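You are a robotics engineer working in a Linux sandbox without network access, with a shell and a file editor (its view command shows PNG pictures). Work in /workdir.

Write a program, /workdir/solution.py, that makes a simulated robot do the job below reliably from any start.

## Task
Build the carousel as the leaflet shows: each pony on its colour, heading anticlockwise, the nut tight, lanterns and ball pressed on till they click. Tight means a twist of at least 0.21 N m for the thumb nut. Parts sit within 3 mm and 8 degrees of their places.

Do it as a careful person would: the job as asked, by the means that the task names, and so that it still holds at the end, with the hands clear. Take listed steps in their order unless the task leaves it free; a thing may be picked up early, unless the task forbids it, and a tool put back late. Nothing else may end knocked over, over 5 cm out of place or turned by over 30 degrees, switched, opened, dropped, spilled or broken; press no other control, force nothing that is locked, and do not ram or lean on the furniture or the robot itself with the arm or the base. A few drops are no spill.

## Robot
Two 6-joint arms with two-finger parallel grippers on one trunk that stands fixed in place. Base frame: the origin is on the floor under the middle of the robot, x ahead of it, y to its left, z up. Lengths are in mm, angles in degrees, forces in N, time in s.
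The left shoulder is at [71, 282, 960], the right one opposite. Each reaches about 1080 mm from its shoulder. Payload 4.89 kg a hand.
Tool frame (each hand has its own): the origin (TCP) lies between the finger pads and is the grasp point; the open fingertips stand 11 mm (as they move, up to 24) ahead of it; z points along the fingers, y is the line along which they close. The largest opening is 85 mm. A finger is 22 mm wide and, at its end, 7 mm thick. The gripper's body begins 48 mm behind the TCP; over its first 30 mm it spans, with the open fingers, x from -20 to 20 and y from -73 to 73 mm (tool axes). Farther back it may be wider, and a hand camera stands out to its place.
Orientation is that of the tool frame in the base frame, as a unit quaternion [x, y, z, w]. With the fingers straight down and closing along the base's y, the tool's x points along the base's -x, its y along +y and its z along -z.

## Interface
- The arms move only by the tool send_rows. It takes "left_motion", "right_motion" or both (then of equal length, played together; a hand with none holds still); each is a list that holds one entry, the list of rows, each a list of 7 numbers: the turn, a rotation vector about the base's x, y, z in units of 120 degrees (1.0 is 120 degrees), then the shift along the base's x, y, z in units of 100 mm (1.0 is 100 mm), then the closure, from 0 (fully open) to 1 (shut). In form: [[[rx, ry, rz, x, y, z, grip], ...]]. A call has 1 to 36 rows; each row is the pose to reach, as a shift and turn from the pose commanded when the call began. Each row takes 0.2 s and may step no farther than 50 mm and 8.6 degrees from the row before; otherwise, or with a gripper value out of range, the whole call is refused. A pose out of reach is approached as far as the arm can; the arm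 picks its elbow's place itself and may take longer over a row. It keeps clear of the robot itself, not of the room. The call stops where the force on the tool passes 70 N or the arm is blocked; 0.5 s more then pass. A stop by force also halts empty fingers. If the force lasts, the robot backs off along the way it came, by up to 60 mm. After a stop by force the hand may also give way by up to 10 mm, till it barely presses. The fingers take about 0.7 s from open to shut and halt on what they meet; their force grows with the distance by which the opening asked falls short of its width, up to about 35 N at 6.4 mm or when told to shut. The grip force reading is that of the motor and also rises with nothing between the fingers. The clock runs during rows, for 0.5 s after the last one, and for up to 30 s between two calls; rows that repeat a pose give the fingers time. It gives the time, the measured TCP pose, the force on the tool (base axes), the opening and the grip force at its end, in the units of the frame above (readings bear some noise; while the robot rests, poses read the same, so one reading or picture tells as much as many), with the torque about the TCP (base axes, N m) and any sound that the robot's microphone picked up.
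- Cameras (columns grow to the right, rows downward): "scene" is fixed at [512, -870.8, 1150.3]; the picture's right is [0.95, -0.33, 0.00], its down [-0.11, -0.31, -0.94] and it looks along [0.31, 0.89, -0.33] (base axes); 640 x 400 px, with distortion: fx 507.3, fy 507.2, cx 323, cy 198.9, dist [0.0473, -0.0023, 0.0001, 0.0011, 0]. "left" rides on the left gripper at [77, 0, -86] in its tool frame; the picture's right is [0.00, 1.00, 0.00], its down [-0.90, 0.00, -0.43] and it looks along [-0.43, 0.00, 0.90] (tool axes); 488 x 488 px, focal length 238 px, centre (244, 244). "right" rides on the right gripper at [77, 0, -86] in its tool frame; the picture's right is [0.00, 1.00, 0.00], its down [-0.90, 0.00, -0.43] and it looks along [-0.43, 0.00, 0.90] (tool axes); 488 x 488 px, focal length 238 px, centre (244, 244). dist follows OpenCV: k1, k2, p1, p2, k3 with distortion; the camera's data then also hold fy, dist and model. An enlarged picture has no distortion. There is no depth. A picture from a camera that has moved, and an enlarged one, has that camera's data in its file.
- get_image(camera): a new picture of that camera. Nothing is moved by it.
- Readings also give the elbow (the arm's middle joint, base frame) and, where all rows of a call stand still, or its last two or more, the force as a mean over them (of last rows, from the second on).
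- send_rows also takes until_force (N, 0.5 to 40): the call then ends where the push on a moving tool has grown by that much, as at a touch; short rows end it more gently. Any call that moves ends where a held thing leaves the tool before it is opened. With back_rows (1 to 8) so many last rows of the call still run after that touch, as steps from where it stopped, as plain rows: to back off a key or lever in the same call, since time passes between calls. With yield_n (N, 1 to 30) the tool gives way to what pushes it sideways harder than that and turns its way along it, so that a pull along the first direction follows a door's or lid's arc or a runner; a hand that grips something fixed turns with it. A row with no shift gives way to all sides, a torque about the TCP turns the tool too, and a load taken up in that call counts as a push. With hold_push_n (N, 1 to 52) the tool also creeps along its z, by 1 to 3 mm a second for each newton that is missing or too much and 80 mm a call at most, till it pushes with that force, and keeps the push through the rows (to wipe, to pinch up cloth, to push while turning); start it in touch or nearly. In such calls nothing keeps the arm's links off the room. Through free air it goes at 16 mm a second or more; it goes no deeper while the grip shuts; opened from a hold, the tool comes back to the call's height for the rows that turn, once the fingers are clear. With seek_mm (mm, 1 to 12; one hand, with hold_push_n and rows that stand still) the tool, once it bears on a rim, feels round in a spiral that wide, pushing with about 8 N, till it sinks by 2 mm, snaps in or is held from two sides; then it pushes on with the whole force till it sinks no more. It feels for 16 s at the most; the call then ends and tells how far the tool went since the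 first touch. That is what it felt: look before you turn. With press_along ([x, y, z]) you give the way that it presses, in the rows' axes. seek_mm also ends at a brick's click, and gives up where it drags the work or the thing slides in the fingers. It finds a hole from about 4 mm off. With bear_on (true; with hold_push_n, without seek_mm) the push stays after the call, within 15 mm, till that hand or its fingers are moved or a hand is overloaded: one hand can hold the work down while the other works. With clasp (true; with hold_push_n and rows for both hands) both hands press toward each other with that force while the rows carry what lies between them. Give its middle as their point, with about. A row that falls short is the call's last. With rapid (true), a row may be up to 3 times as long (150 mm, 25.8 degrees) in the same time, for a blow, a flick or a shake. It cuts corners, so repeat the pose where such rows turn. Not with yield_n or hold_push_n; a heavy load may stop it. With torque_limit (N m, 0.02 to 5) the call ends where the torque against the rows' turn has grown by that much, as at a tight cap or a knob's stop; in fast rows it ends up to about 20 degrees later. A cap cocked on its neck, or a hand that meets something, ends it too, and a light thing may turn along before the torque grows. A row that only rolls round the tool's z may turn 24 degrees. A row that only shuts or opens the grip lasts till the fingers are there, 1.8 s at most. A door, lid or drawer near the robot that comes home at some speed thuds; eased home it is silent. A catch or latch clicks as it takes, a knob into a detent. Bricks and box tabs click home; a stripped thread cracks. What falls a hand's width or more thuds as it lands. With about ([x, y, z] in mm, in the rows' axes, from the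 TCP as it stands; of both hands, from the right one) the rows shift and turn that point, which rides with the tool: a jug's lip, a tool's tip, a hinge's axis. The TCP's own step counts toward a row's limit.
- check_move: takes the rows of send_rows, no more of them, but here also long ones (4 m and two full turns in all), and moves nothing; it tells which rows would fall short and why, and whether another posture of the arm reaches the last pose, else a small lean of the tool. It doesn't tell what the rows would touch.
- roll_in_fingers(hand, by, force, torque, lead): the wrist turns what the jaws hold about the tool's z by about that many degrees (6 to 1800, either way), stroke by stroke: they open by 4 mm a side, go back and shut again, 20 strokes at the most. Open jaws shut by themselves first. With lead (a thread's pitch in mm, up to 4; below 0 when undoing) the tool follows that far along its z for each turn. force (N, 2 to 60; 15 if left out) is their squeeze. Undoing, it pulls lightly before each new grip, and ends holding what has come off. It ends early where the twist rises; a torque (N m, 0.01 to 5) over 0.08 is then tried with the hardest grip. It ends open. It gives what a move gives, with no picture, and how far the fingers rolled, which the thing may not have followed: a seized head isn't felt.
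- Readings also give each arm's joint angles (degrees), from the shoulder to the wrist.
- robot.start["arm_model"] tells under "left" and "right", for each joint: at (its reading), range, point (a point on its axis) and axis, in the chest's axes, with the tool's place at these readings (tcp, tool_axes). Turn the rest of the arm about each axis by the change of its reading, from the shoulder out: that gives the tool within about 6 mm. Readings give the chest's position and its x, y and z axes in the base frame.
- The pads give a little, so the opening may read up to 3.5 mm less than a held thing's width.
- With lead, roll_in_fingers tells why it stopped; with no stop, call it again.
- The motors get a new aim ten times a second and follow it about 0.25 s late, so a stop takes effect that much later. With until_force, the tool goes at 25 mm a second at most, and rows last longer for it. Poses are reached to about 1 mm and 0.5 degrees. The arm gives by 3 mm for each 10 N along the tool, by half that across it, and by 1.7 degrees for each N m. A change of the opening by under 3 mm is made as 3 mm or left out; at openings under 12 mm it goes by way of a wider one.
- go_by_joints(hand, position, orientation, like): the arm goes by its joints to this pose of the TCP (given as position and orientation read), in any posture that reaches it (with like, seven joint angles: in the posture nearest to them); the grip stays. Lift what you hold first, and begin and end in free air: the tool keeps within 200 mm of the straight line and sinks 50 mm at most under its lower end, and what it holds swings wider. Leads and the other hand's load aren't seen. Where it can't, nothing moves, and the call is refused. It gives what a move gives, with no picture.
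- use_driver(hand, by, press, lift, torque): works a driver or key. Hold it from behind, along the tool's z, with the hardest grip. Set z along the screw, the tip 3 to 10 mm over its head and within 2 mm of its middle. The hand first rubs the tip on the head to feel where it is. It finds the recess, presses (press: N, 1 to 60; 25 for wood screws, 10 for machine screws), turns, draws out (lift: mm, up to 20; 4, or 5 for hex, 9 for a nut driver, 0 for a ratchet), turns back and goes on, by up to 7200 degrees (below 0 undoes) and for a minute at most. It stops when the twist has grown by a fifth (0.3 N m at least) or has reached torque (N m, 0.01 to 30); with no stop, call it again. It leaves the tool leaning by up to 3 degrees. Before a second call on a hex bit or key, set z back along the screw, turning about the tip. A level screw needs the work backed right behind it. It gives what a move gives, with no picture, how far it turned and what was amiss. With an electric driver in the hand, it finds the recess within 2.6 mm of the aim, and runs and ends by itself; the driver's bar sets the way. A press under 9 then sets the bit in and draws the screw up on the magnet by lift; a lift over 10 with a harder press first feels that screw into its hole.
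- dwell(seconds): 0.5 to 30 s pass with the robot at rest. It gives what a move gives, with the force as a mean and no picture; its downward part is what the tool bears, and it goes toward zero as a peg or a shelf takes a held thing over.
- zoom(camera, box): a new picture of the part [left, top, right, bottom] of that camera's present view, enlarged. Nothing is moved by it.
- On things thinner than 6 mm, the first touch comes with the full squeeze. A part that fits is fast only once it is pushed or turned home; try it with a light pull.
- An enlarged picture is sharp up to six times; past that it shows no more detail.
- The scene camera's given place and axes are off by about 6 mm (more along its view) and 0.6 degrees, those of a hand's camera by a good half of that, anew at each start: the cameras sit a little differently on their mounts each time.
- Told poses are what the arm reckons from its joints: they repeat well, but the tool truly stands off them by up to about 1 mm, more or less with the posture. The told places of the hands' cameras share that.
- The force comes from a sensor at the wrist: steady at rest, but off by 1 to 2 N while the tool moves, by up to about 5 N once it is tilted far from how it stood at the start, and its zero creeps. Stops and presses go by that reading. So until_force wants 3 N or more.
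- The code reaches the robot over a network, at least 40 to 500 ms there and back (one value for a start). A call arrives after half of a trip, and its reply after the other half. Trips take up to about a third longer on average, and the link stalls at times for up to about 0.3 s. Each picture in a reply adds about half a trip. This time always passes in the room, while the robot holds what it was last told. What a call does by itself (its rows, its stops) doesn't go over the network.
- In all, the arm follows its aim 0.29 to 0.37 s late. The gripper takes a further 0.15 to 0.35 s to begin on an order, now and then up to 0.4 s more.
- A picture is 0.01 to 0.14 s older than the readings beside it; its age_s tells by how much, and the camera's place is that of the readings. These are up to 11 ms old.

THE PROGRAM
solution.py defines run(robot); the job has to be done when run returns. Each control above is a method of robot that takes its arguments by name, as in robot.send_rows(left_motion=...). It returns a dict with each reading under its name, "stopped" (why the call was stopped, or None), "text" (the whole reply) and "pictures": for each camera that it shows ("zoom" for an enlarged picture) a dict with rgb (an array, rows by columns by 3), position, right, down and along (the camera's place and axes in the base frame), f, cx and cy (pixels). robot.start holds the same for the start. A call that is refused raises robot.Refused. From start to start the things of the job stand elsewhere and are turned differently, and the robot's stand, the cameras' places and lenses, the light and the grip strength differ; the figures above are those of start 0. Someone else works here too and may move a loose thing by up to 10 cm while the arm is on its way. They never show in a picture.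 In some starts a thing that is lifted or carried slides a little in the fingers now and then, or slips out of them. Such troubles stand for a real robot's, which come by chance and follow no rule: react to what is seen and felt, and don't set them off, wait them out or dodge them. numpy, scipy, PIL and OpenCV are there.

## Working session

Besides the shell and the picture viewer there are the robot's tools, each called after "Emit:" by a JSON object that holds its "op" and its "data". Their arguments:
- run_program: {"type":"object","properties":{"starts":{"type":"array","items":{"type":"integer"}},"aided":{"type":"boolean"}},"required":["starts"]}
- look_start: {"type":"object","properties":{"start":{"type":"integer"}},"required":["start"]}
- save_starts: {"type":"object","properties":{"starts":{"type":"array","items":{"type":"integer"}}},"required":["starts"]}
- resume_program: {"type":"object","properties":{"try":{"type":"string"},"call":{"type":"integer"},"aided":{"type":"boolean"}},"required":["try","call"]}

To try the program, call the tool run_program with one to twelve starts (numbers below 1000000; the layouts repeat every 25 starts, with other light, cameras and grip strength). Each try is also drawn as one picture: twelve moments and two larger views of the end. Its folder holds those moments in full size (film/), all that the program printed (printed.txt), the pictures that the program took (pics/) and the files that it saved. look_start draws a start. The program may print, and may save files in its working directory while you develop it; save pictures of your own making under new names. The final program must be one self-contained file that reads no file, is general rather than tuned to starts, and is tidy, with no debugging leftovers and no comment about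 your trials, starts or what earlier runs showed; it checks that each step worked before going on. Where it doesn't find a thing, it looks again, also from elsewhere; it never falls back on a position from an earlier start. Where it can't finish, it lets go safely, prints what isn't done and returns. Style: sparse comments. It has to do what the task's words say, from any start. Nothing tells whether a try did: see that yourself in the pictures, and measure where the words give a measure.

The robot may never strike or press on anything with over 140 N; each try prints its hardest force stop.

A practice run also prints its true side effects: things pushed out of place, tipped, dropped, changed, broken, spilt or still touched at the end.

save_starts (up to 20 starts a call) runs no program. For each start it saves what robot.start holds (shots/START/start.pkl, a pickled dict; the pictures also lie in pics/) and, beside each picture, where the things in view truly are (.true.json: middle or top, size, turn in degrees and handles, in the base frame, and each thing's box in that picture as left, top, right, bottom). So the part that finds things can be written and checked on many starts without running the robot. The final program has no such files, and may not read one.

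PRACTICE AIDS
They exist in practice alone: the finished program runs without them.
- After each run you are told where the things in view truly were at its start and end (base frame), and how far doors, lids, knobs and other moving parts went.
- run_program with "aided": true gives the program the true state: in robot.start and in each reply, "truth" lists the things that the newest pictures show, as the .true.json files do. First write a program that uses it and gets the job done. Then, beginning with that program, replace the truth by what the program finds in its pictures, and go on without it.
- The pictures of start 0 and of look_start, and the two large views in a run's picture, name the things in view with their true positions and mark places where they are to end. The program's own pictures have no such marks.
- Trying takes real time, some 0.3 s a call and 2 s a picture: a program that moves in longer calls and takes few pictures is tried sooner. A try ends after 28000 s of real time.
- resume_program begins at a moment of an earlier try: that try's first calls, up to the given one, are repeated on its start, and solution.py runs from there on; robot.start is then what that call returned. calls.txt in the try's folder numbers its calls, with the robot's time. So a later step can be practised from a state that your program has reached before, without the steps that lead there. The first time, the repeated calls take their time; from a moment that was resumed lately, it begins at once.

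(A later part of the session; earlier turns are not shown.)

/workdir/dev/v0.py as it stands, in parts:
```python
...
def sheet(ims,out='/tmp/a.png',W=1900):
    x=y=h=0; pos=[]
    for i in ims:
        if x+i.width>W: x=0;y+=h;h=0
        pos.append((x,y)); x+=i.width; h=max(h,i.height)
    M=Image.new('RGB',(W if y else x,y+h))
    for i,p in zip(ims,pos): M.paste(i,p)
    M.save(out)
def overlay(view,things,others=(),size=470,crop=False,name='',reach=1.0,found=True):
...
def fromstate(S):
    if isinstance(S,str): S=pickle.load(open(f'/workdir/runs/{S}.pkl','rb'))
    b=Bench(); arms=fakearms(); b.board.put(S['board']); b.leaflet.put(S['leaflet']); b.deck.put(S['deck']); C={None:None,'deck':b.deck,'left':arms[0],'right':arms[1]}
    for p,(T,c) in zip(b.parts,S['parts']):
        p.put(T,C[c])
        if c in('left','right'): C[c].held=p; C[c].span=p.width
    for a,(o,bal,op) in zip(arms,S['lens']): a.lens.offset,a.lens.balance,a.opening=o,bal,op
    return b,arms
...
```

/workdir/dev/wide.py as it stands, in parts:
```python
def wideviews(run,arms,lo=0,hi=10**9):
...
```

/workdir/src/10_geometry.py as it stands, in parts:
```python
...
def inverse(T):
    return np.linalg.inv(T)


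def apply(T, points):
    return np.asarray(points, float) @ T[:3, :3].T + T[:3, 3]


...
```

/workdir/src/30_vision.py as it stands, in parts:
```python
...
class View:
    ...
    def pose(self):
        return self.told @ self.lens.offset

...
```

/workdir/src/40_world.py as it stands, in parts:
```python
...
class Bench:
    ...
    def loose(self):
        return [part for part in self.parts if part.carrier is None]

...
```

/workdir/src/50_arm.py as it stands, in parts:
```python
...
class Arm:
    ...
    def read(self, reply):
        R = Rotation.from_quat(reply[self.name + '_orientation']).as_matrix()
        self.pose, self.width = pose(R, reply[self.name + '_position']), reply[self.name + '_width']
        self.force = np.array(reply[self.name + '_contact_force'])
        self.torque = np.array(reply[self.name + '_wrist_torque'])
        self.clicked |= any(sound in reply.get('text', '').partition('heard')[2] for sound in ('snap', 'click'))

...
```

View /tmp/a.png

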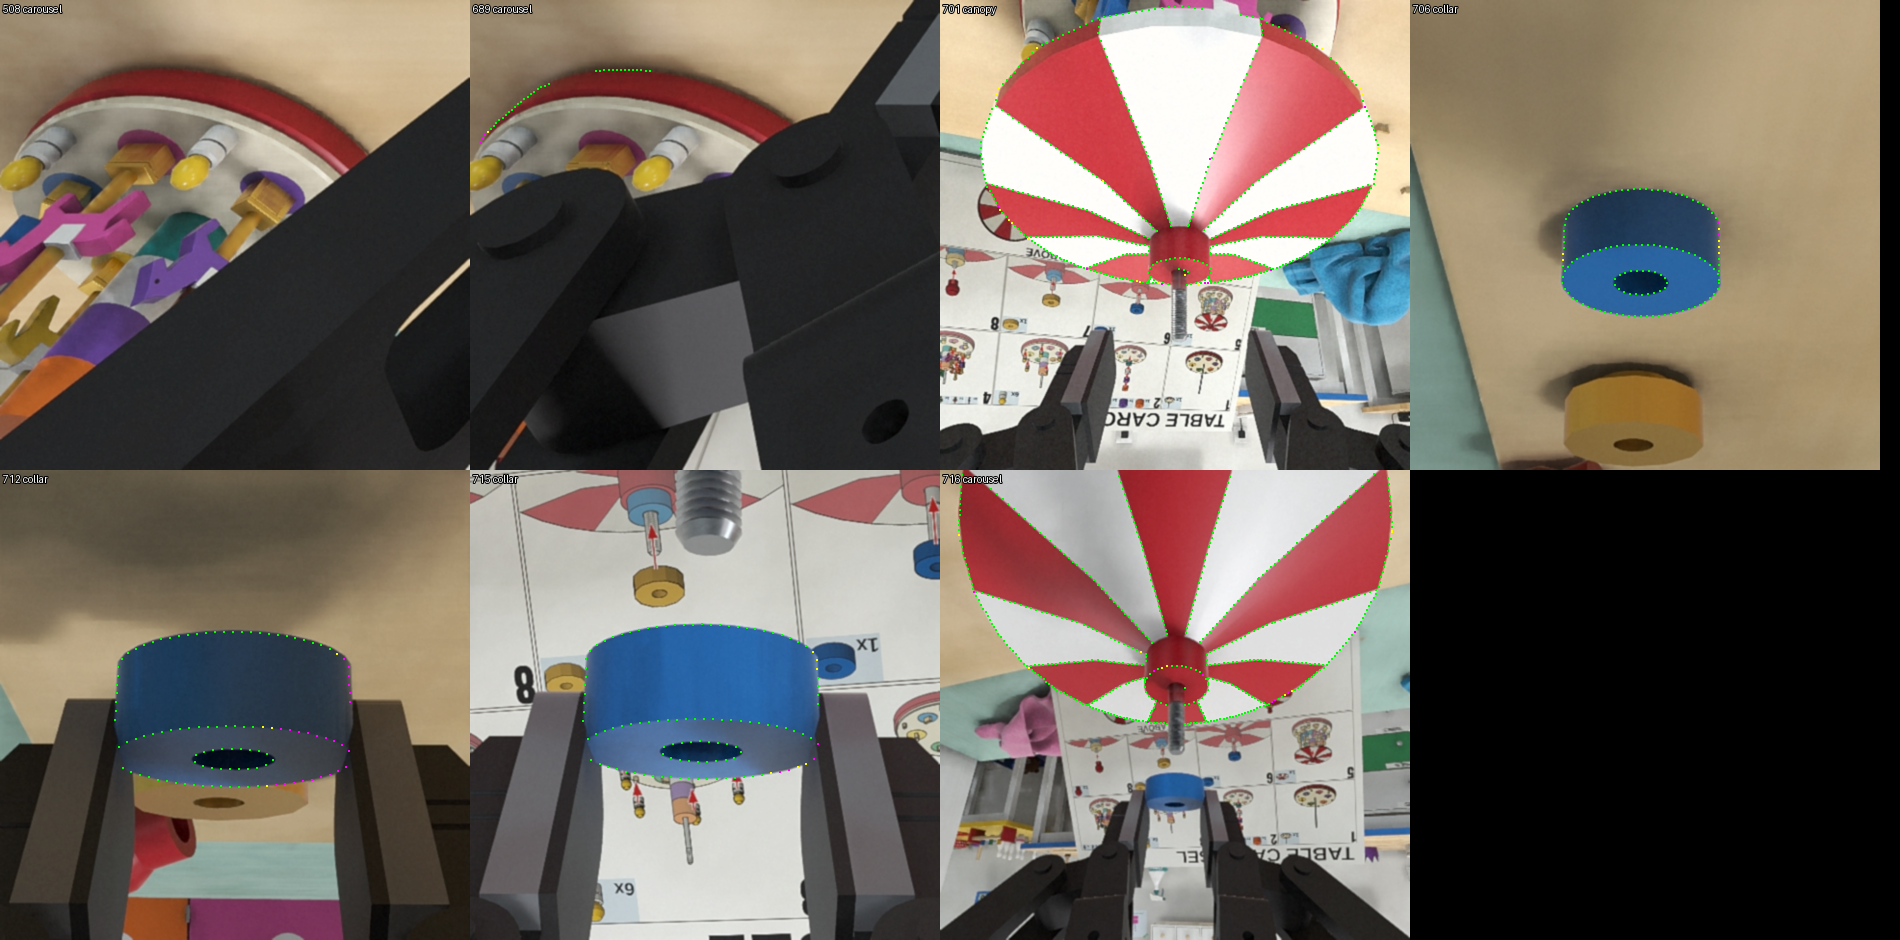

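```bash
cd /workdir; cat dev/plan_eval.py dev/wide.py; cat runs/025_start123/printed.txt runs/025_start129/printed.txt; grep -n "STATE\|PICK" runs/025_start123/log.txt | tail; ls runs/025_start123/*.pkl | grep state; ls runs/025_start123/film
```

```text
exec(open('/workdir/dev/v0.py').read())
def desc(T,P):
    G=inverse(P)@T; z=G[:3,2]; tilt=angle_between(z,-UP)*np.sign(G[2,0]+1e-9); return f'b{tilt:.0f}'
def plan_all(b,tag):
    arms=fakearms(); P=Planner(b,arms); job=Builder.__new__(Builder); job.bench=b; s=f'{tag} deck {b.deck.pose[:2,3].round()}: '; t0=time.time()
    for step in job.steps():
        if any(p.carrier is b.deck and norm(apply(p.local,p.centre)-apply(step.place,p.centre))<1 for p in step.parts): continue
        parts=[p for p in step.parts if p.carrier is None]; goal=b.deck.pose@step.place; s+=f' {step.name[:2]}'; t=time.time()
        for _ in range(6):
            try: plan=P.next_move(parts,goal,step.travel); rest=plan.rest
            except Trouble as e: s+=f':FAIL({e})'; parts[0].put(step.place,b.deck); break
            if rest is None:
                s+=f':{plan.arm.name[0]}{plan.merit:.1f}{desc(plan.pick,plan.part.pose)}'+('n' if plan.holds.opening<plan.holds.width+10 else ''); plan.part.put(step.place,b.deck); break
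            s+=f'[{plan.part.name[:2]} {plan.merit:.1f} {plan.holds.opening:.0f}/{plan.holds.width:.0f}]'; plan.part.put(rest)
        if time.time()-t>15: s+=f'({time.time()-t:.0f}s)'
    print(s,f'{time.time()-t0:.0f}s',flush=True)
for a in sys.argv[1:] or STARTS:
    plan_all(loadworld(int(a)) if str(a).isdigit() else fromstate(a)[0],a)
def wideviews(run,arms,lo=0,hi=10**9):
    import json,os
    fs=sorted(glob.glob(f'/workdir/runs/{run}/pics/*zoom.json'),key=lambda f:int(os.path.basename(f).split('_')[0])); J=[(int(os.path.basename(f).split('_')[0]),json.load(open(f)),f) for f in fs]; out=[]; i=0
    while i+3<len(J):
        g=J[i:i+4]
        if lo<=g[0][0]<=hi and all(norm(np.subtract(x[1]['position'],g[0][1]['position']))<1 and abs(x[1]['f']-2*FOCAL)<3 for x in g):
            t=[np.array(Image.open(x[2][:-5]+'.png').convert('RGB')) for x in g]; p=dict(g[0][1],rgb=np.vstack([np.hstack(t[:2]),np.hstack(t[2:])]))
            name=p.get('camera') if p.get('camera') in('left','right') else 'left' if p['position'][1]>0 else 'right'
            v=View(p,arms[name=='right'].lens,85); v.n=g[0][0]; out.append(v); i+=4
        else: i+=1
    return out
[67 136] [] [859.5  38.8 777. ]
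purple drum: stopped in row 1 (right hand): the held thing left the tool; the commanded pose is now the measured one
lantern 5: the lantern cannot be reached
lantern 5: the lantern cannot be reached
lantern 5: the lantern cannot be reached
lantern 5: the lantern cannot be reached
lantern 5: the lantern cannot be reached
lantern 5: the lantern cannot be reached
lantern 5: the lantern cannot be reached
[593 1225] GIVE UP lantern 5
[594 1256] end 4
[67 156] [] [860.5 -10.9 777.2]
lantern 6: the lantern cannot be reached
[686 1746] end 8
280:[270 621] PICK lantern left merit 2.14 open 30/16 STAGE ok True lean 84 tcp [-22.2  -3.3   2. ]
305:[288 660] PICK lantern right merit 2.37 open 30/16  ok True lean 19 tcp [-12.6  -2.2  36. ]
317:[298 684] STATE lantern 2
328:[308 710] PICK lantern left merit 2.42 open 30/16 STAGE ok True lean -85 tcp [-21.5   0.9  18.5]
339:[318 740] PICK lantern left merit 2.50 open 30/16  ok False lean 17 tcp [-11.2  -2.   35.4]
355:[326 754] PICK lantern left merit 2.41 open 30/16  ok True lean 19 tcp [-14.   -0.9  35.7]
367:[335 771] STATE lantern 3
377:[343 794] PICK lantern left merit 2.26 open 30/16 STAGE ok True lean -96 tcp [-22.2   2.9   2.6]
395:[360 835] PICK lantern right merit 2.26 open 30/16  ok True lean -54 tcp [-20.5   2.   27.8]
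407:[369 851] STATE lantern 4
runs/025_start123/state111.pkl
runs/025_start123/state187.pkl
runs/025_start123/state212.pkl
runs/025_start123/state260.pkl
runs/025_start123/state298.pkl
runs/025_start123/state335.pkl
runs/025_start123/state369.pkl
runs/025_start123/state67.pkl
runs/025_start123/state90.pkl
00_0s.png
01_37s.png
02_69s.png
03_144s.png
04_187s.png
05_265s.png
06_346s.png
07_515s.png
08_644s.png
09_884s.png
10_1064s.png
11_1256s.png
```

```bash
cd /workdir; export OMP_NUM_THREADS=1; cat > /tmp/t2.py <<'E'
exec(open('dev/v0.py').read()); exec(open('dev/wide.py').read())
b,arms=fromstate('025_start123/state369')
B=inverse(b.board.pose); print(b.board.pose[:3,3])
for p in b.loose(): print(p.name,apply(B,p.middle),(B@p.pose)[:3,2])
V=wideviews('025_start123',arms,369,400); print([v.n for v in V])
ims=[overlay(v,[p for p in b.loose() if p.name=='lantern' or 'pony' in p.name],[b.deck,b.leaflet],size=940,name=str(v.n),reach=2) for v in V[2:4]]
sheet(ims)
E
python /tmp/t2.py
```

```text
[859.5   37.95 751.04]
canopy [  53.54 -362.71   22.93] [ 0. -0.  1.]
green pony [ 85.41 195.72  51.92] [-0. -0.  1.]
orange pony [ 20.26 385.64  51.72] [0. 0. 1.]
purple pony [ 85.51 290.54  51.45] [-0. -0.  1.]
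pink pony [ 20.47 290.59  51.54] [-0.  0.  1.]
blue pony [ 85.21 385.6   51.83] [-0.  0.  1.]
yellow pony [ 20.31 195.59  51.71] [-0.  0.  1.]
collar [-121.85 -238.83    5.2 ] [-0.01 -0.    1.  ]
nut [-184.56 -348.48   -3.49] [-0.01 -0.05  1.  ]
ball [-122.26 -319.21    9.89] [-0.94 -0.26  0.21]
lantern [-75.29 444.09  -3.96] [ 0.96  0.27 -0.01]
lantern [118.18 445.86  -3.62] [1.   0.02 0.01]
[]Traceback (most recent call last):
    fh = fp.fileno()
         ^^^^^^^^^
AttributeError: '_idat' object has no attribute 'fileno'

During handling of the above exception, another exception occurred:

Traceback (most recent call last):
  File "/tmp/t2.py", line 7, in <module>
    sheet(ims)
    ~~~~~^^^^^
  File "<string>", line 14, in sheet
ValueError: cannot write empty image
```

View /tmp/a.png

```bash
cd /workdir; export OMP_NUM_THREADS=1; ls runs/025_start123/pics/*.png | sed 's/.*\///' | tr '\n' ' '; cat > /tmp/t2.py <<'E'
exec(open('dev/v0.py').read()); exec(open('dev/wide.py').read())
b,arms=fromstate('025_start123/state369')
import os
ims=[Image.open(f).convert('RGB').resize((940,588)) for f in ['runs/025_start123/film/11_1256s.png']]
ims+=[Image.open(f).convert('RGB') for f in sorted(glob.glob('shots/23/pics/*.png'))]
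sheet(ims)
E
python /tmp/t2.py
```

```text
000_left.png 000_right.png 000_scene.png 004_zoom.png 005_zoom.png 006_zoom.png 007_zoom.png 009_zoom.png 012_zoom.png 016_zoom.png 019_zoom.png 021_zoom.png 022_zoom.png 023_zoom.png 024_zoom.png 027_zoom.png 028_zoom.png 029_zoom.png 030_zoom.png 033_zoom.png 034_zoom.png 035_zoom.png 036_zoom.png 040_zoom.png 042_zoom.png 046_zoom.png 050_zoom.png 053_zoom.png 054_zoom.png 055_zoom.png 056_zoom.png 058_zoom.png 059_zoom.png 060_zoom.png 061_zoom.png 064_zoom.png 065_zoom.png 066_zoom.png 067_zoom.png 086_zoom.png 093_zoom.png 095_zoom.png 096_zoom.png 110_zoom.png 113_zoom.png 119_zoom.png 122_zoom.png 123_zoom.png 135_zoom.png 140_zoom.png 147_zoom.png 153_zoom.png 155_zoom.png 156_zoom.png 157_zoom.png 160_zoom.png 161_zoom.png 162_zoom.png 163_zoom.png 165_zoom.png 166_zoom.png 167_zoom.png 168_zoom.png 170_zoom.png 171_zoom.png 172_zoom.png 173_zoom.png 178_zoom.png 179_zoom.png 180_zoom.png 181_zoom.png 183_zoom.png 184_zoom.png 185_zoom.png 187_zoom.png 189_zoom.png 190_zoom.png 191_zoom.png 192_zoom.png 197_zoom.png 203_zoom.png 207_zoom.png 208_zoom.png 219_zoom.png 224_zoom.png 230_zoom.png 232_zoom.png 233_zoom.png 246_zoom.png 250_zoom.png 256_zoom.png 258_zoom.png 265_zoom.png 271_zoom.png 274_zoom.png 275_zoom.png 278_zoom.png 279_zoom.png 288_zoom.png 292_zoom.png 303_zoom.png 309_zoom.png 312_zoom.png 322_zoom.png 328_zoom.png 332_zoom.png 333_zoom.png 339_zoom.png 343_zoom.png 349_zoom.png 353_zoom.png 360_zoom.png 362_zoom.png 369_zoom.png 372_zoom.png 373_zoom.png 378_zoom.png 380_zoom.png 387_zoom.png 390_zoom.png 398_zoom.png 404_zoom.png 408_zoom.png 409_zoom.png 414_zoom.png 417_zoom.png 418_zoom.png 419_zoom.png 420_zoom.png 423_zoom.png 424_zoom.png 425_zoom.png 426_zoom.png 428_zoom.png 429_zoom.png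 430_zoom.png 431_zoom.png 433_zoom.png 434_zoom.png 435_zoom.png 436_zoom.png 441_zoom.png 442_zoom.png 443_zoom.png 444_zoom.png 446_zoom.png 447_zoom.png 448_zoom.png 449_zoom.png 451_zoom.png 452_zoom.png 453_zoom.png 454_zoom.png 458_zoom.png 459_zoom.png 460_zoom.png 461_zoom.png 463_zoom.png 464_zoom.png 465_zoom.png 466_zoom.png 468_zoom.png 469_zoom.png 470_zoom.png 471_zoom.png 473_zoom.png 474_zoom.png 475_zoom.png 476_zoom.png 479_zoom.png 480_zoom.png 481_zoom.png 482_zoom.png 484_zoom.png 485_zoom.png 486_zoom.png 487_zoom.png 489_zoom.png 490_zoom.png 491_zoom.png 492_zoom.png 496_zoom.png 497_zoom.png 498_zoom.png 499_zoom.png 501_zoom.png 502_zoom.png 503_zoom.png 504_zoom.png 506_zoom.png 507_zoom.png 508_zoom.png 509_zoom.png 511_zoom.png 512_zoom.png 513_zoom.png 514_zoom.png 517_zoom.png 518_zoom.png 519_zoom.png 520_zoom.png 522_zoom.png 523_zoom.png 524_zoom.png 525_zoom.png 527_zoom.png 528_zoom.png 529_zoom.png 530_zoom.png 534_zoom.png 535_zoom.png 536_zoom.png 537_zoom.png 539_zoom.png 540_zoom.png 541_zoom.png 542_zoom.png 544_zoom.png 545_zoom.png 546_zoom.png 547_zoom.png 549_zoom.png 550_zoom.png 551_zoom.png 552_zoom.png 555_zoom.png 556_zoom.png 557_zoom.png 558_zoom.png 560_zoom.png 561_zoom.png 562_zoom.png 563_zoom.png 565_zoom.png 566_zoom.png 567_zoom.png 568_zoom.png 572_zoom.png 573_zoom.png 574_zoom.png 575_zoom.png 577_zoom.png 578_zoom.png 579_zoom.png 580_zoom.png 582_zoom.png 583_zoom.png 584_zoom.png 585_zoom.png 587_zoom.png 588_zoom.png 589_zoom.png 590_zoom.png 593_zoom.png 594_zoom.png 595_zoom.png 596_zoom.png 598_zoom.png 599_zoom.png 600_zoom.png 601_zoom.png 603_zoom.png 604_zoom.png 605_zoom.png 606_zoom.png 610_zoom.png 611_zoom.png 612_zoom.png 613_zoom.png 615_zoom.png 616_zoom.png 617_zoom.png 618_zoom.png 620_zoom.png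 621_zoom.png 622_zoom.png 623_zoom.png 625_zoom.png 626_zoom.png 627_zoom.png 628_zoom.png 631_zoom.png 632_zoom.png 633_zoom.png 634_zoom.png 636_zoom.png 637_zoom.png 638_zoom.png 639_zoom.png 641_zoom.png 642_zoom.png 643_zoom.png 644_zoom.png 
```

View /tmp/a.png

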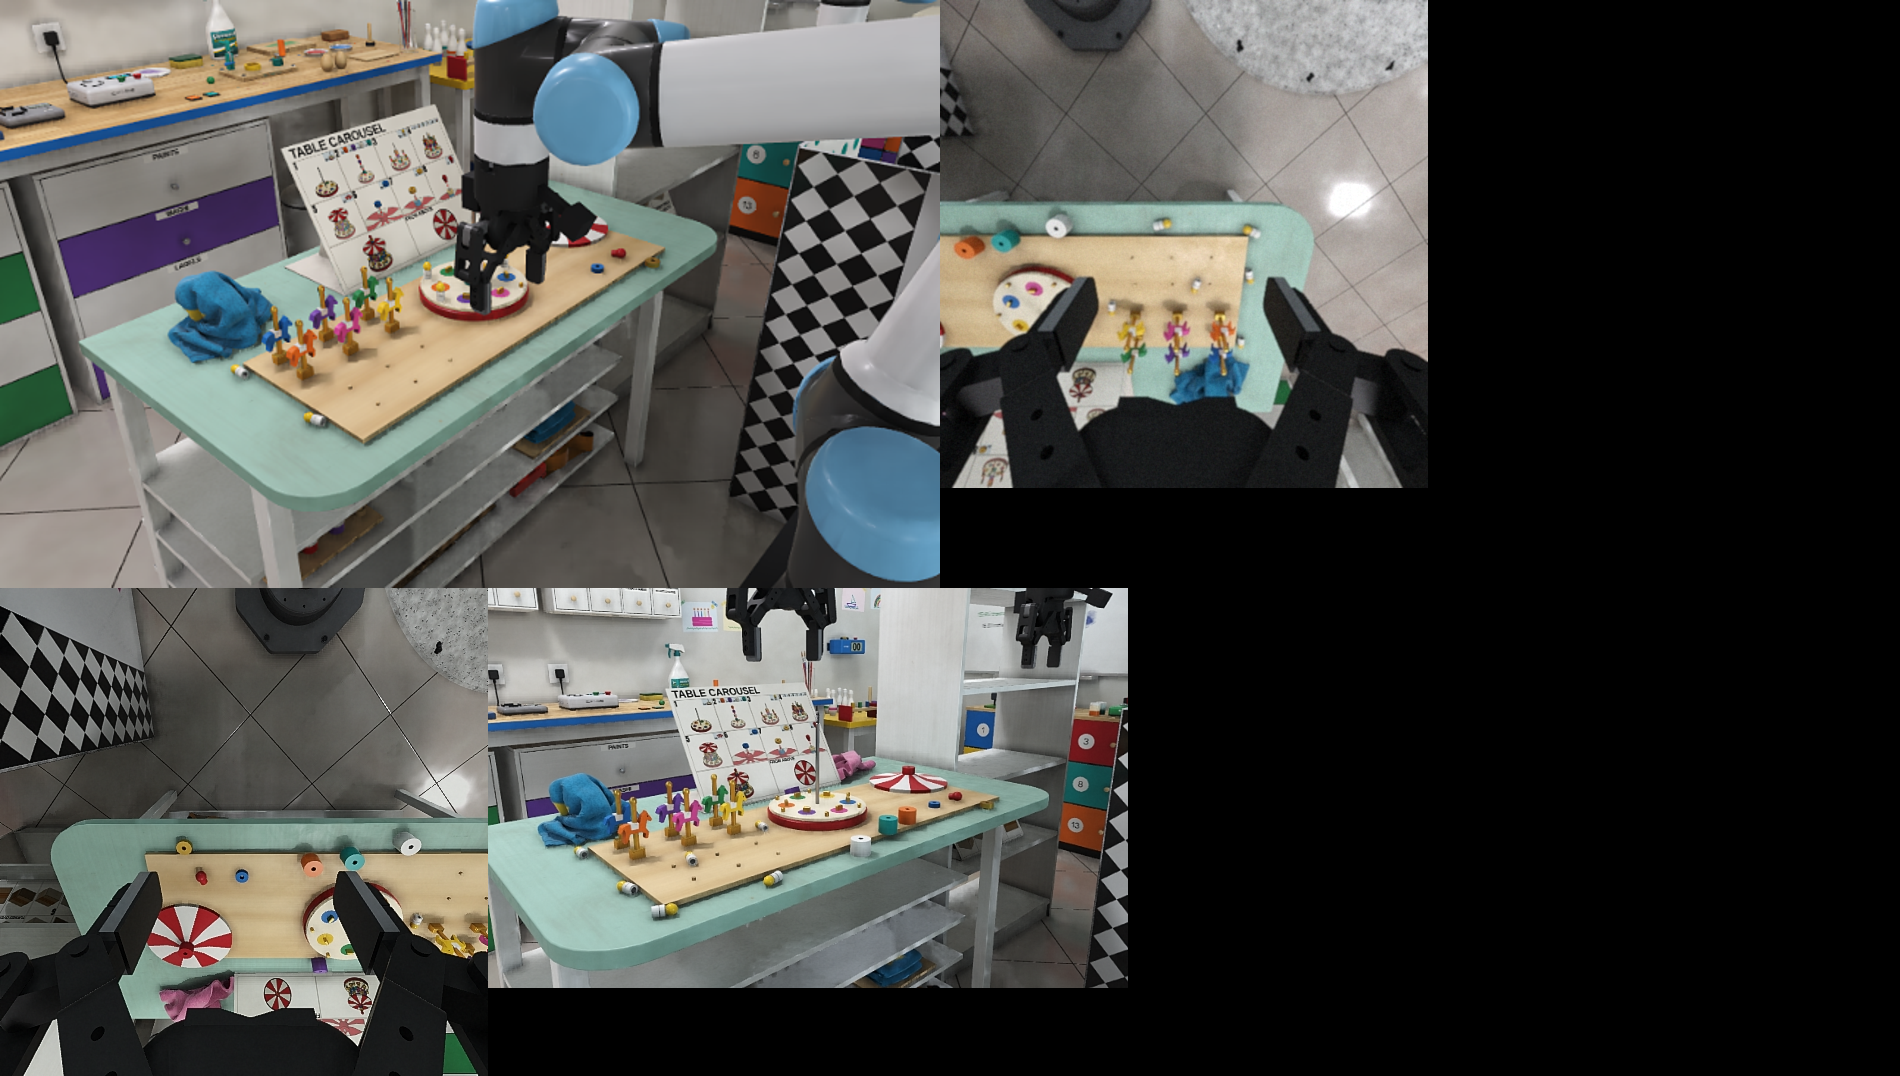

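```bash
cd /workdir; grep -h "PICK" runs/025_start*/log.txt | grep -o "open [0-9]*/[0-9]*" | sort | uniq -c; grep -H "INSERT nut" -A4 runs/025_start*/log.txt | grep "INSERT\|sight_on" | cut -c10-120; grep -H "thread_left [0-9-]\| roll \| twist" runs/025_start{118,125,111}/log.txt | cut -c15-140
```

```text
     71 open 26/12
     97 open 30/16
     10 open 36/22
     12 open 40/26
      9 open 44/30
     13 open 47/33
      2 open 48/34
     50 open 50/36
start111/log.txt:[734 1473]  INSERT nut h -0.9 click False
start111/log.txt-[737 1477]  fit sight_on_post nut 0.25 [ 0.1 -0.4 -0.7] [ 0.8 -1.   0.1]
start112/log.txt:[509 1230]  INSERT nut h 0.7 click False
start112/log.txt-[512 1234]  fit sight_on_post nut 0.80 [ 2.3 -0.5 -0.9] [-0.  -0.3 -0.3]
start114/log.txt:[515 1130]  INSERT nut h -2.0 click False
start114/log.txt-[518 1135]  fit sight_on_post nut 0.26 [ 0.6 -0.1 -1.1] [ 0.2 -1.7 -0. ]
start115/log.txt:[582 1298]  INSERT nut h -1.1 click False
start115/log.txt-[585 1302]  fit sight_on_post nut 0.78 [-0.4  0.4 -1. ] [ 0.3 -0.6  0.4]
start118/log.txt:[629 1681]  INSERT nut h -0.7 click False
start118/log.txt-[632 1686]  fit sight_on_post nut 0.25 [ 0.4 -0.4 -0.6] [ 0.8 -1.2 -0.1]
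start120/log.txt:[515 1148]  INSERT nut h -1.1 click False
start120/log.txt-[518 1152]  fit sight_on_post nut 0.67 [-0.2 -0.  -1.7] [-0.3 -0.7  0.2]
start121/log.txt:[479 1089]  INSERT nut h -1.1 click False
start121/log.txt-[482 1094]  fit sight_on_post nut 0.24 [ 0.2 -0.5 -0.7] [-0.2 -1.   0. ]
start125/log.txt:[608 1293]  INSERT nut h 0.4 click False
start129/log.txt:[512 1238]  INSERT nut h -0.4 click False
start129/log.txt-[515 1243]  fit sight_on_post nut 0.67 [ 0.2  0.1 -0.8] [ 0.6 -0.4  0.2]
118/log.txt:[676 1756]  thread_left 6.41 deck [814.3 -54.8] -2.2
118/log.txt:[678 1813]  roll (np.float64(720.0), 0.3) f [ 0.8 -0.9  0.7]
118/log.txt:[680 1813]  thread_left 4.13 deck [814.5 -55. ] -2.1
118/log.txt:[682 1872]  roll (np.float64(720.0), 0.3) f [ 0.4 -0.9  0.9]
118/log.txt:[684 1872]  thread_left 1.66 deck [814.4 -54.9] -2.1
118/log.txt:[686 1930]  roll (np.float64(720.0), 0.3) f [ 1.  -0.8  0.7]
118/log.txt:[688 1930]  thread_left -1.09 deck [814.3 -54.9] -2.3
118/log.txt:[692 1938]  twist -0.020
118/log.txt:[702 1957]  twist 0.143
118/log.txt:[706 1963]  twist 0.130
118/log.txt:[710 1970]  twist 0.177
118/log.txt:[714 1976]  twist 0.190
118/log.txt:[718 1982]  twist 0.197
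118/log.txt:[722 1989]  twist 0.203
118/log.txt:[726 1995]  twist 0.217
118/log.txt:[730 2002]  twist 0.193
118/log.txt:[734 2008]  twist 0.177
118/log.txt:[738 2015]  twist 0.197
118/log.txt:[742 2021]  twist 0.167
118/log.txt:[746 2028]  twist 0.187
118/log.txt:[759 2068]  roll (np.float64(120.0), 0.3) f [ 0.7 -1.2  0.8]
118/log.txt:[761 2068]  thread_left -1.12 deck [814.  -54.4] -4.2
118/log.txt:[767 2081]  twist -0.010
118/log.txt:[784 2113]  twist 0.180
118/log.txt:[788 2119]  twist 0.220
118/log.txt:[792 2126]  twist 0.197
118/log.txt:[796 2132]  twist 0.177
118/log.txt:[800 2139]  twist 0.193
118/log.txt:[804 2145]  twist 0.177
118/log.txt:[808 2152]  twist 0.173
118/log.txt:[812 2158]  twist 0.177
118/log.txt:[822 2193]  roll (np.float64(120.0), 0.3) f [ 0.9 -1.5  1. ]
118/log.txt:[824 2193]  thread_left -1.15 deck [813.6 -53.6] -5.1
118/log.txt:[830 2206]  twist -0.013
118/log.txt:[835 2215]  twist 0.143
118/log.txt:[839 2222]  twist 0.150
118/log.txt:[843 2228]  twist 0.117
118/log.txt:[858 2255]  twist 0.183
118/log.txt:[862 2261]  twist 0.220
118/log.txt:[866 2268]  twist 0.243
118/log.txt:[870 2274]  twist 0.197
118/log.txt:[874 2281]  twist 0.203
118/log.txt:[878 2287]  twist 0.153
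118/log.txt:[882 2294]  twist 0.180
118/log.txt:[886 2300]  twist 0.173
118/log.txt:[894 2329]  roll (np.float64(120.0), 0.3) f [ 0.5 -1.4  0.8]
118/log.txt:[896 2329]  thread_left -1.30 deck [813.3 -52. ] -6.1
118/log.txt:[900 2337]  twist -0.020
118/log.txt:[905 2346]  twist 0.220
118/log.txt:[909 2352]  twist 0.220
118/log.txt:[913 2359]  twist 0.163
118/log.txt:[917 2365]  twist 0.173
118/log.txt:[921 2372]  twist 0.193
118/log.txt:[937 2400]  twist 0.200
118/log.txt:[941 2407]  twist 0.237
118/log.txt:[945 2413]  twist 0.227
118/log.txt:[949 2420]  twist 0.220
118/log.txt:[953 2426]  twist 0.217
118/log.txt:[957 2433]  twist 0.203
118/log.txt:[961 2439]  twist 0.183
118/log.txt:[967 2465]  roll (np.float64(120.0), 0.3) f [ 0.4 -1.2  0.9]
118/log.txt:[969 2465]  thread_left -1.23 deck [812.3 -50.5] -7.6
118/log.txt:[973 2474]  twist -0.023
118/log.txt:[978 2483]  twist 0.160
118/log.txt:[982 2489]  twist 0.243
118/log.txt:[986 2496]  twist 0.237
118/log.txt:[990 2502]  twist 0.187
118/log.txt:[994 2509]  twist 0.203
118/log.txt:[998 2515]  twist 0.193
118/log.txt:[1002 2522]  twist 0.177
118/log.txt:[1006 2528]  twist 0.187
118/log.txt:[1010 2535]  twist 0.173
118/log.txt:[1024 2559]  twist 0.153
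118/log.txt:[1028 2566]  twist 0.240
118/log.txt:[1032 2572]  twist 0.250
125/log.txt:[617 1305]  thread_left 7.36 deck [854.7  -8.1] 1.7
125/log.txt:[619 1362]  roll (np.float64(720.0), 0.3) f [ 0.3 -1.2  0.8]
125/log.txt:[621 1362]  thread_left 4.91 deck [854.2  -7.7] 1.9
125/log.txt:[623 1418]  roll (np.float64(720.0), 0.3) f [ 0.5 -0.9  0.3]
125/log.txt:[625 1418]  thread_left 2.23 deck [853.9  -7.7] 2.1
125/log.txt:[627 1476]  roll (np.float64(720.0), 0.3) f [ 0.6 -1.5  0.4]
125/log.txt:[629 1476]  thread_left -0.23 deck [853.7  -7.5] 2.2
125/log.txt:[633 1482]  twist 0.040
125/log.txt:[647 1501]  twist 0.223
125/log.txt:[651 1506]  twist 0.223
125/log.txt:[655 1511]  twist 0.247
125/log.txt:[659 1515]  twist 0.263
125/log.txt:[663 1520]  twist 0.290
125/log.txt:[667 1525]  twist 0.283
125/log.txt:[671 1529]  twist 0.300
125/log.txt:[675 1534]  twist 0.280
125/log.txt:[679 1539]  twist 0.270
125/log.txt:[683 1544]  twist 0.270
125/log.txt:[687 1548]  twist 0.263
125/log.txt:[691 1553]  twist 0.290
125/log.txt:[696 1559]  twist 0.287
125/log.txt:[700 1564]  twist 0.297
125/log.txt:[749 1622]  thread_left -0.25 deck [854.   -7.5] -12.5
125/log.txt:[751 1637]  roll (np.float64(359.83096234928104), 0.3) f [ 0.4 -1.1  0.5]
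125/log.txt:[753 1637]  thread_left -0.17 deck [854.1  -7.6] -12.6
125/log.txt:[757 1643]  twist 0.060
125/log.txt:[767 1657]  twist 0.293
125/log.txt:[771 1662]  twist 0.390
111/log.txt:[782 1521]  thread_left 6.20 deck [809.8 -10.7] -1.7
111/log.txt:[784 1576]  roll (np.float64(720.0), 0.3) f [ 0.4 -0.2  0.7]
111/log.txt:[786 1576]  thread_left 3.77 deck [809.7 -10.7] -1.7
111/log.txt:[788 1632]  roll (np.float64(720.0), 0.3) f [ 0.1 -0.9  0.1]
111/log.txt:[790 1632]  thread_left 1.55 deck [809.7 -10.6] -1.7
111/log.txt:[792 1688]  roll (np.float64(720.0), 0.3) f [-0.4 -0.7  0.8]
111/log.txt:[794 1688]  thread_left -0.74 deck [809.5 -10.9] -1.8
111/log.txt:[798 1694]  twist -0.033
111/log.txt:[811 1711]  twist 0.150
111/log.txt:[815 1715]  twist 0.183
111/log.txt:[819 1720]  twist 0.170
111/log.txt:[823 1724]  twist 0.167
111/log.txt:[827 1729]  twist 0.227
111/log.txt:[831 1733]  twist 0.200
111/log.txt:[835 1738]  twist 0.227
111/log.txt:[839 1742]  twist 0.290
```

```bash
cd /workdir; for s in 111 112 114 115 118 120 121 125 129; do echo "== $s"; sed -n '/INSERT nut/,/STATE nut/p' runs/025_start$s/log.txt | grep "thread_left [0-9-]\| twist \|!!" | sed -E 's/^\[[0-9]+ [0-9]+\] +//; s/twist ([-0-9.]+)$/\1/; s/thread_left/\nTL/; s/deck \[.*\]//; s/!! //; s/the left|the right//' | cut -c1-150 | tr '\n' ' ' | sed 's/TL/\nTL/g' | cut -c1-330; echo; done
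```

```text
== 111
 
TL 6.20  -1.7 fingers rolled: 720.0 / strokes: 6  
TL 3.77  -1.7 fingers rolled: 720.0 / strokes: 6  
TL 1.55  -1.7 fingers rolled: 720.0 / strokes: 6  
TL -0.74  -1.8 -0.033 0.150 0.183 0.170 0.167 0.227 0.200 0.227 0.290 

== 112
 
TL 6.51  -4.0 fingers rolled: 720.0 / strokes: 6  
TL 4.29  -4.1 fingers rolled: 720.0 / strokes: 6  
TL 1.88  -4.1 fingers rolled: 720.0 / strokes: 6  
TL -0.59  -4.2 0.007 0.093 0.170 0.187 0.197 0.210 0.223 0.233 0.263 0.307 

== 114
 
TL 5.84  0.1 fingers rolled: 720.0 / strokes: 6  
TL 3.58  0.1 fingers rolled: 720.0 / strokes: 6  
TL 1.18  0.1 0.000 fingers rolled: 644.0 / strokes: 6  
TL -1.49  -0.0 0.017 0.220 0.310 

== 115
 
TL 5.37  0.4 fingers rolled: 720.0 / strokes: 6  
TL 3.22  0.4 fingers rolled: 720.0 / strokes: 6  
TL 0.65  0.4 -0.007 fingers rolled: 620.0 / strokes: 5  
TL -1.27  0.2 0.000 fingers rolled: 19.0 / strokes: 2  
TL -1.71  -0.6 -0.003 0.173 0.177 0.183 0.217 0.223 0.183 0.193 0.190 0.180 fingers rolled: 0.0 / strokes: 2  
TL -2.07  -1.3 -0.020 0.240 0.230 0.227 0.203 0.203 0.177 0.150 0.187 0.233 0.263 

== 118
 
TL 6.41  -2.2 fingers rolled: 720.0 / strokes: 6  
TL 4.13  -2.1 fingers rolled: 720.0 / strokes: 6  
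TL 1.66  -2.1 fingers rolled: 720.0 / strokes: 6  
TL -1.09  -2.3 -0.020 0.143 0.130 0.177 0.190 0.197 0.203 0.217 0.193 0.177 0.197 0.167 0.187 fingers rolled: 19.0 / strokes: 2  
TL -1.12  -4.2 -0.010 0.180 0.220 0.197 0.177 0.193 0.177 0.173 0.177 fingers rolled: 26.0 / strokes: 2  
TL -1.15  -5.1 -0.013 0.143 0.150 0.117 0.183 0.220 0.243 0.197 0.203 0.153 0.180 0.173 fingers rolled: 0.0 / strokes: 2  
TL -1.30  -6.1 -0.020 0.220 0.220 0.163 0.173 0.193 0.200 0.237 0.227 0.220 0.217 0.203 0.183 fingers rolled: 0.0 / strokes: 2  
TL -1.23  -7.6 -0.023 0.160 0.243 0.237 0.187 0.203 0.193 0.177 0.187 0.173 0.153 0.240 0.250 

== 120
 
TL 5.97  -0.3 fingers rolled: 720.0 / strokes: 6  
TL 3.49  -0.3 fingers rolled: 720.0 / strokes: 6  
TL 1.07  -0.4 0.020 fingers rolled: 641.0 / strokes: 6  
TL -1.25  -0.5 0.023 0.230 0.253 0.273 0.267 0.237 0.230 0.263 0.220 0.227 0.263 0.287 fingers rolled: 7.0 / strokes: 2  
TL -1.51  -1.5 0.003 0.233 0.270 0.300 

== 121
 
TL 6.35  -0.1 fingers rolled: 720.0 / strokes: 6  
TL 4.09  -0.2 fingers rolled: 720.0 / strokes: 6  
TL 1.68  -0.1 fingers rolled: 720.0 / strokes: 6  
TL -0.71  -0.2 0.000 0.197 0.177 0.233 0.203 0.233 0.227 0.277 

== 125
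 
TL 7.36  1.7 fingers rolled: 720.0 / strokes: 6  
TL 4.91  1.9 fingers rolled: 720.0 / strokes: 6  
TL 2.23  2.1 fingers rolled: 720.0 / strokes: 6  
TL -0.23  2.2 0.040 0.223 0.223 0.247 0.263 0.290 0.283 0.300 0.280 0.270 0.270 0.263 0.290 0.287 0.297  
TL -0.25  -12.5 fingers rolled: 0.0 / strokes: 2  
TL -0.17  -12.6 0.060 0.293 0.390 

== 129
 
TL 5.88  -0.1 fingers rolled: 720.0 / strokes: 6  
TL 3.50  -0.0 fingers rolled: 720.0 / strokes: 6  
TL 2.25  -0.0 fingers rolled: 700.0 / strokes: 7  
TL 1.00  0.0 0.060 0.287 0.260 0.293 0.307 0.310 0.317 0.297 0.313 0.313 0.293 0.313 0.283 0.270 0.287 0.257 fingers rolled: 9.0 / strokes: 2  
TL -1.70  -1.4 0.073 0.317 0.350 
```

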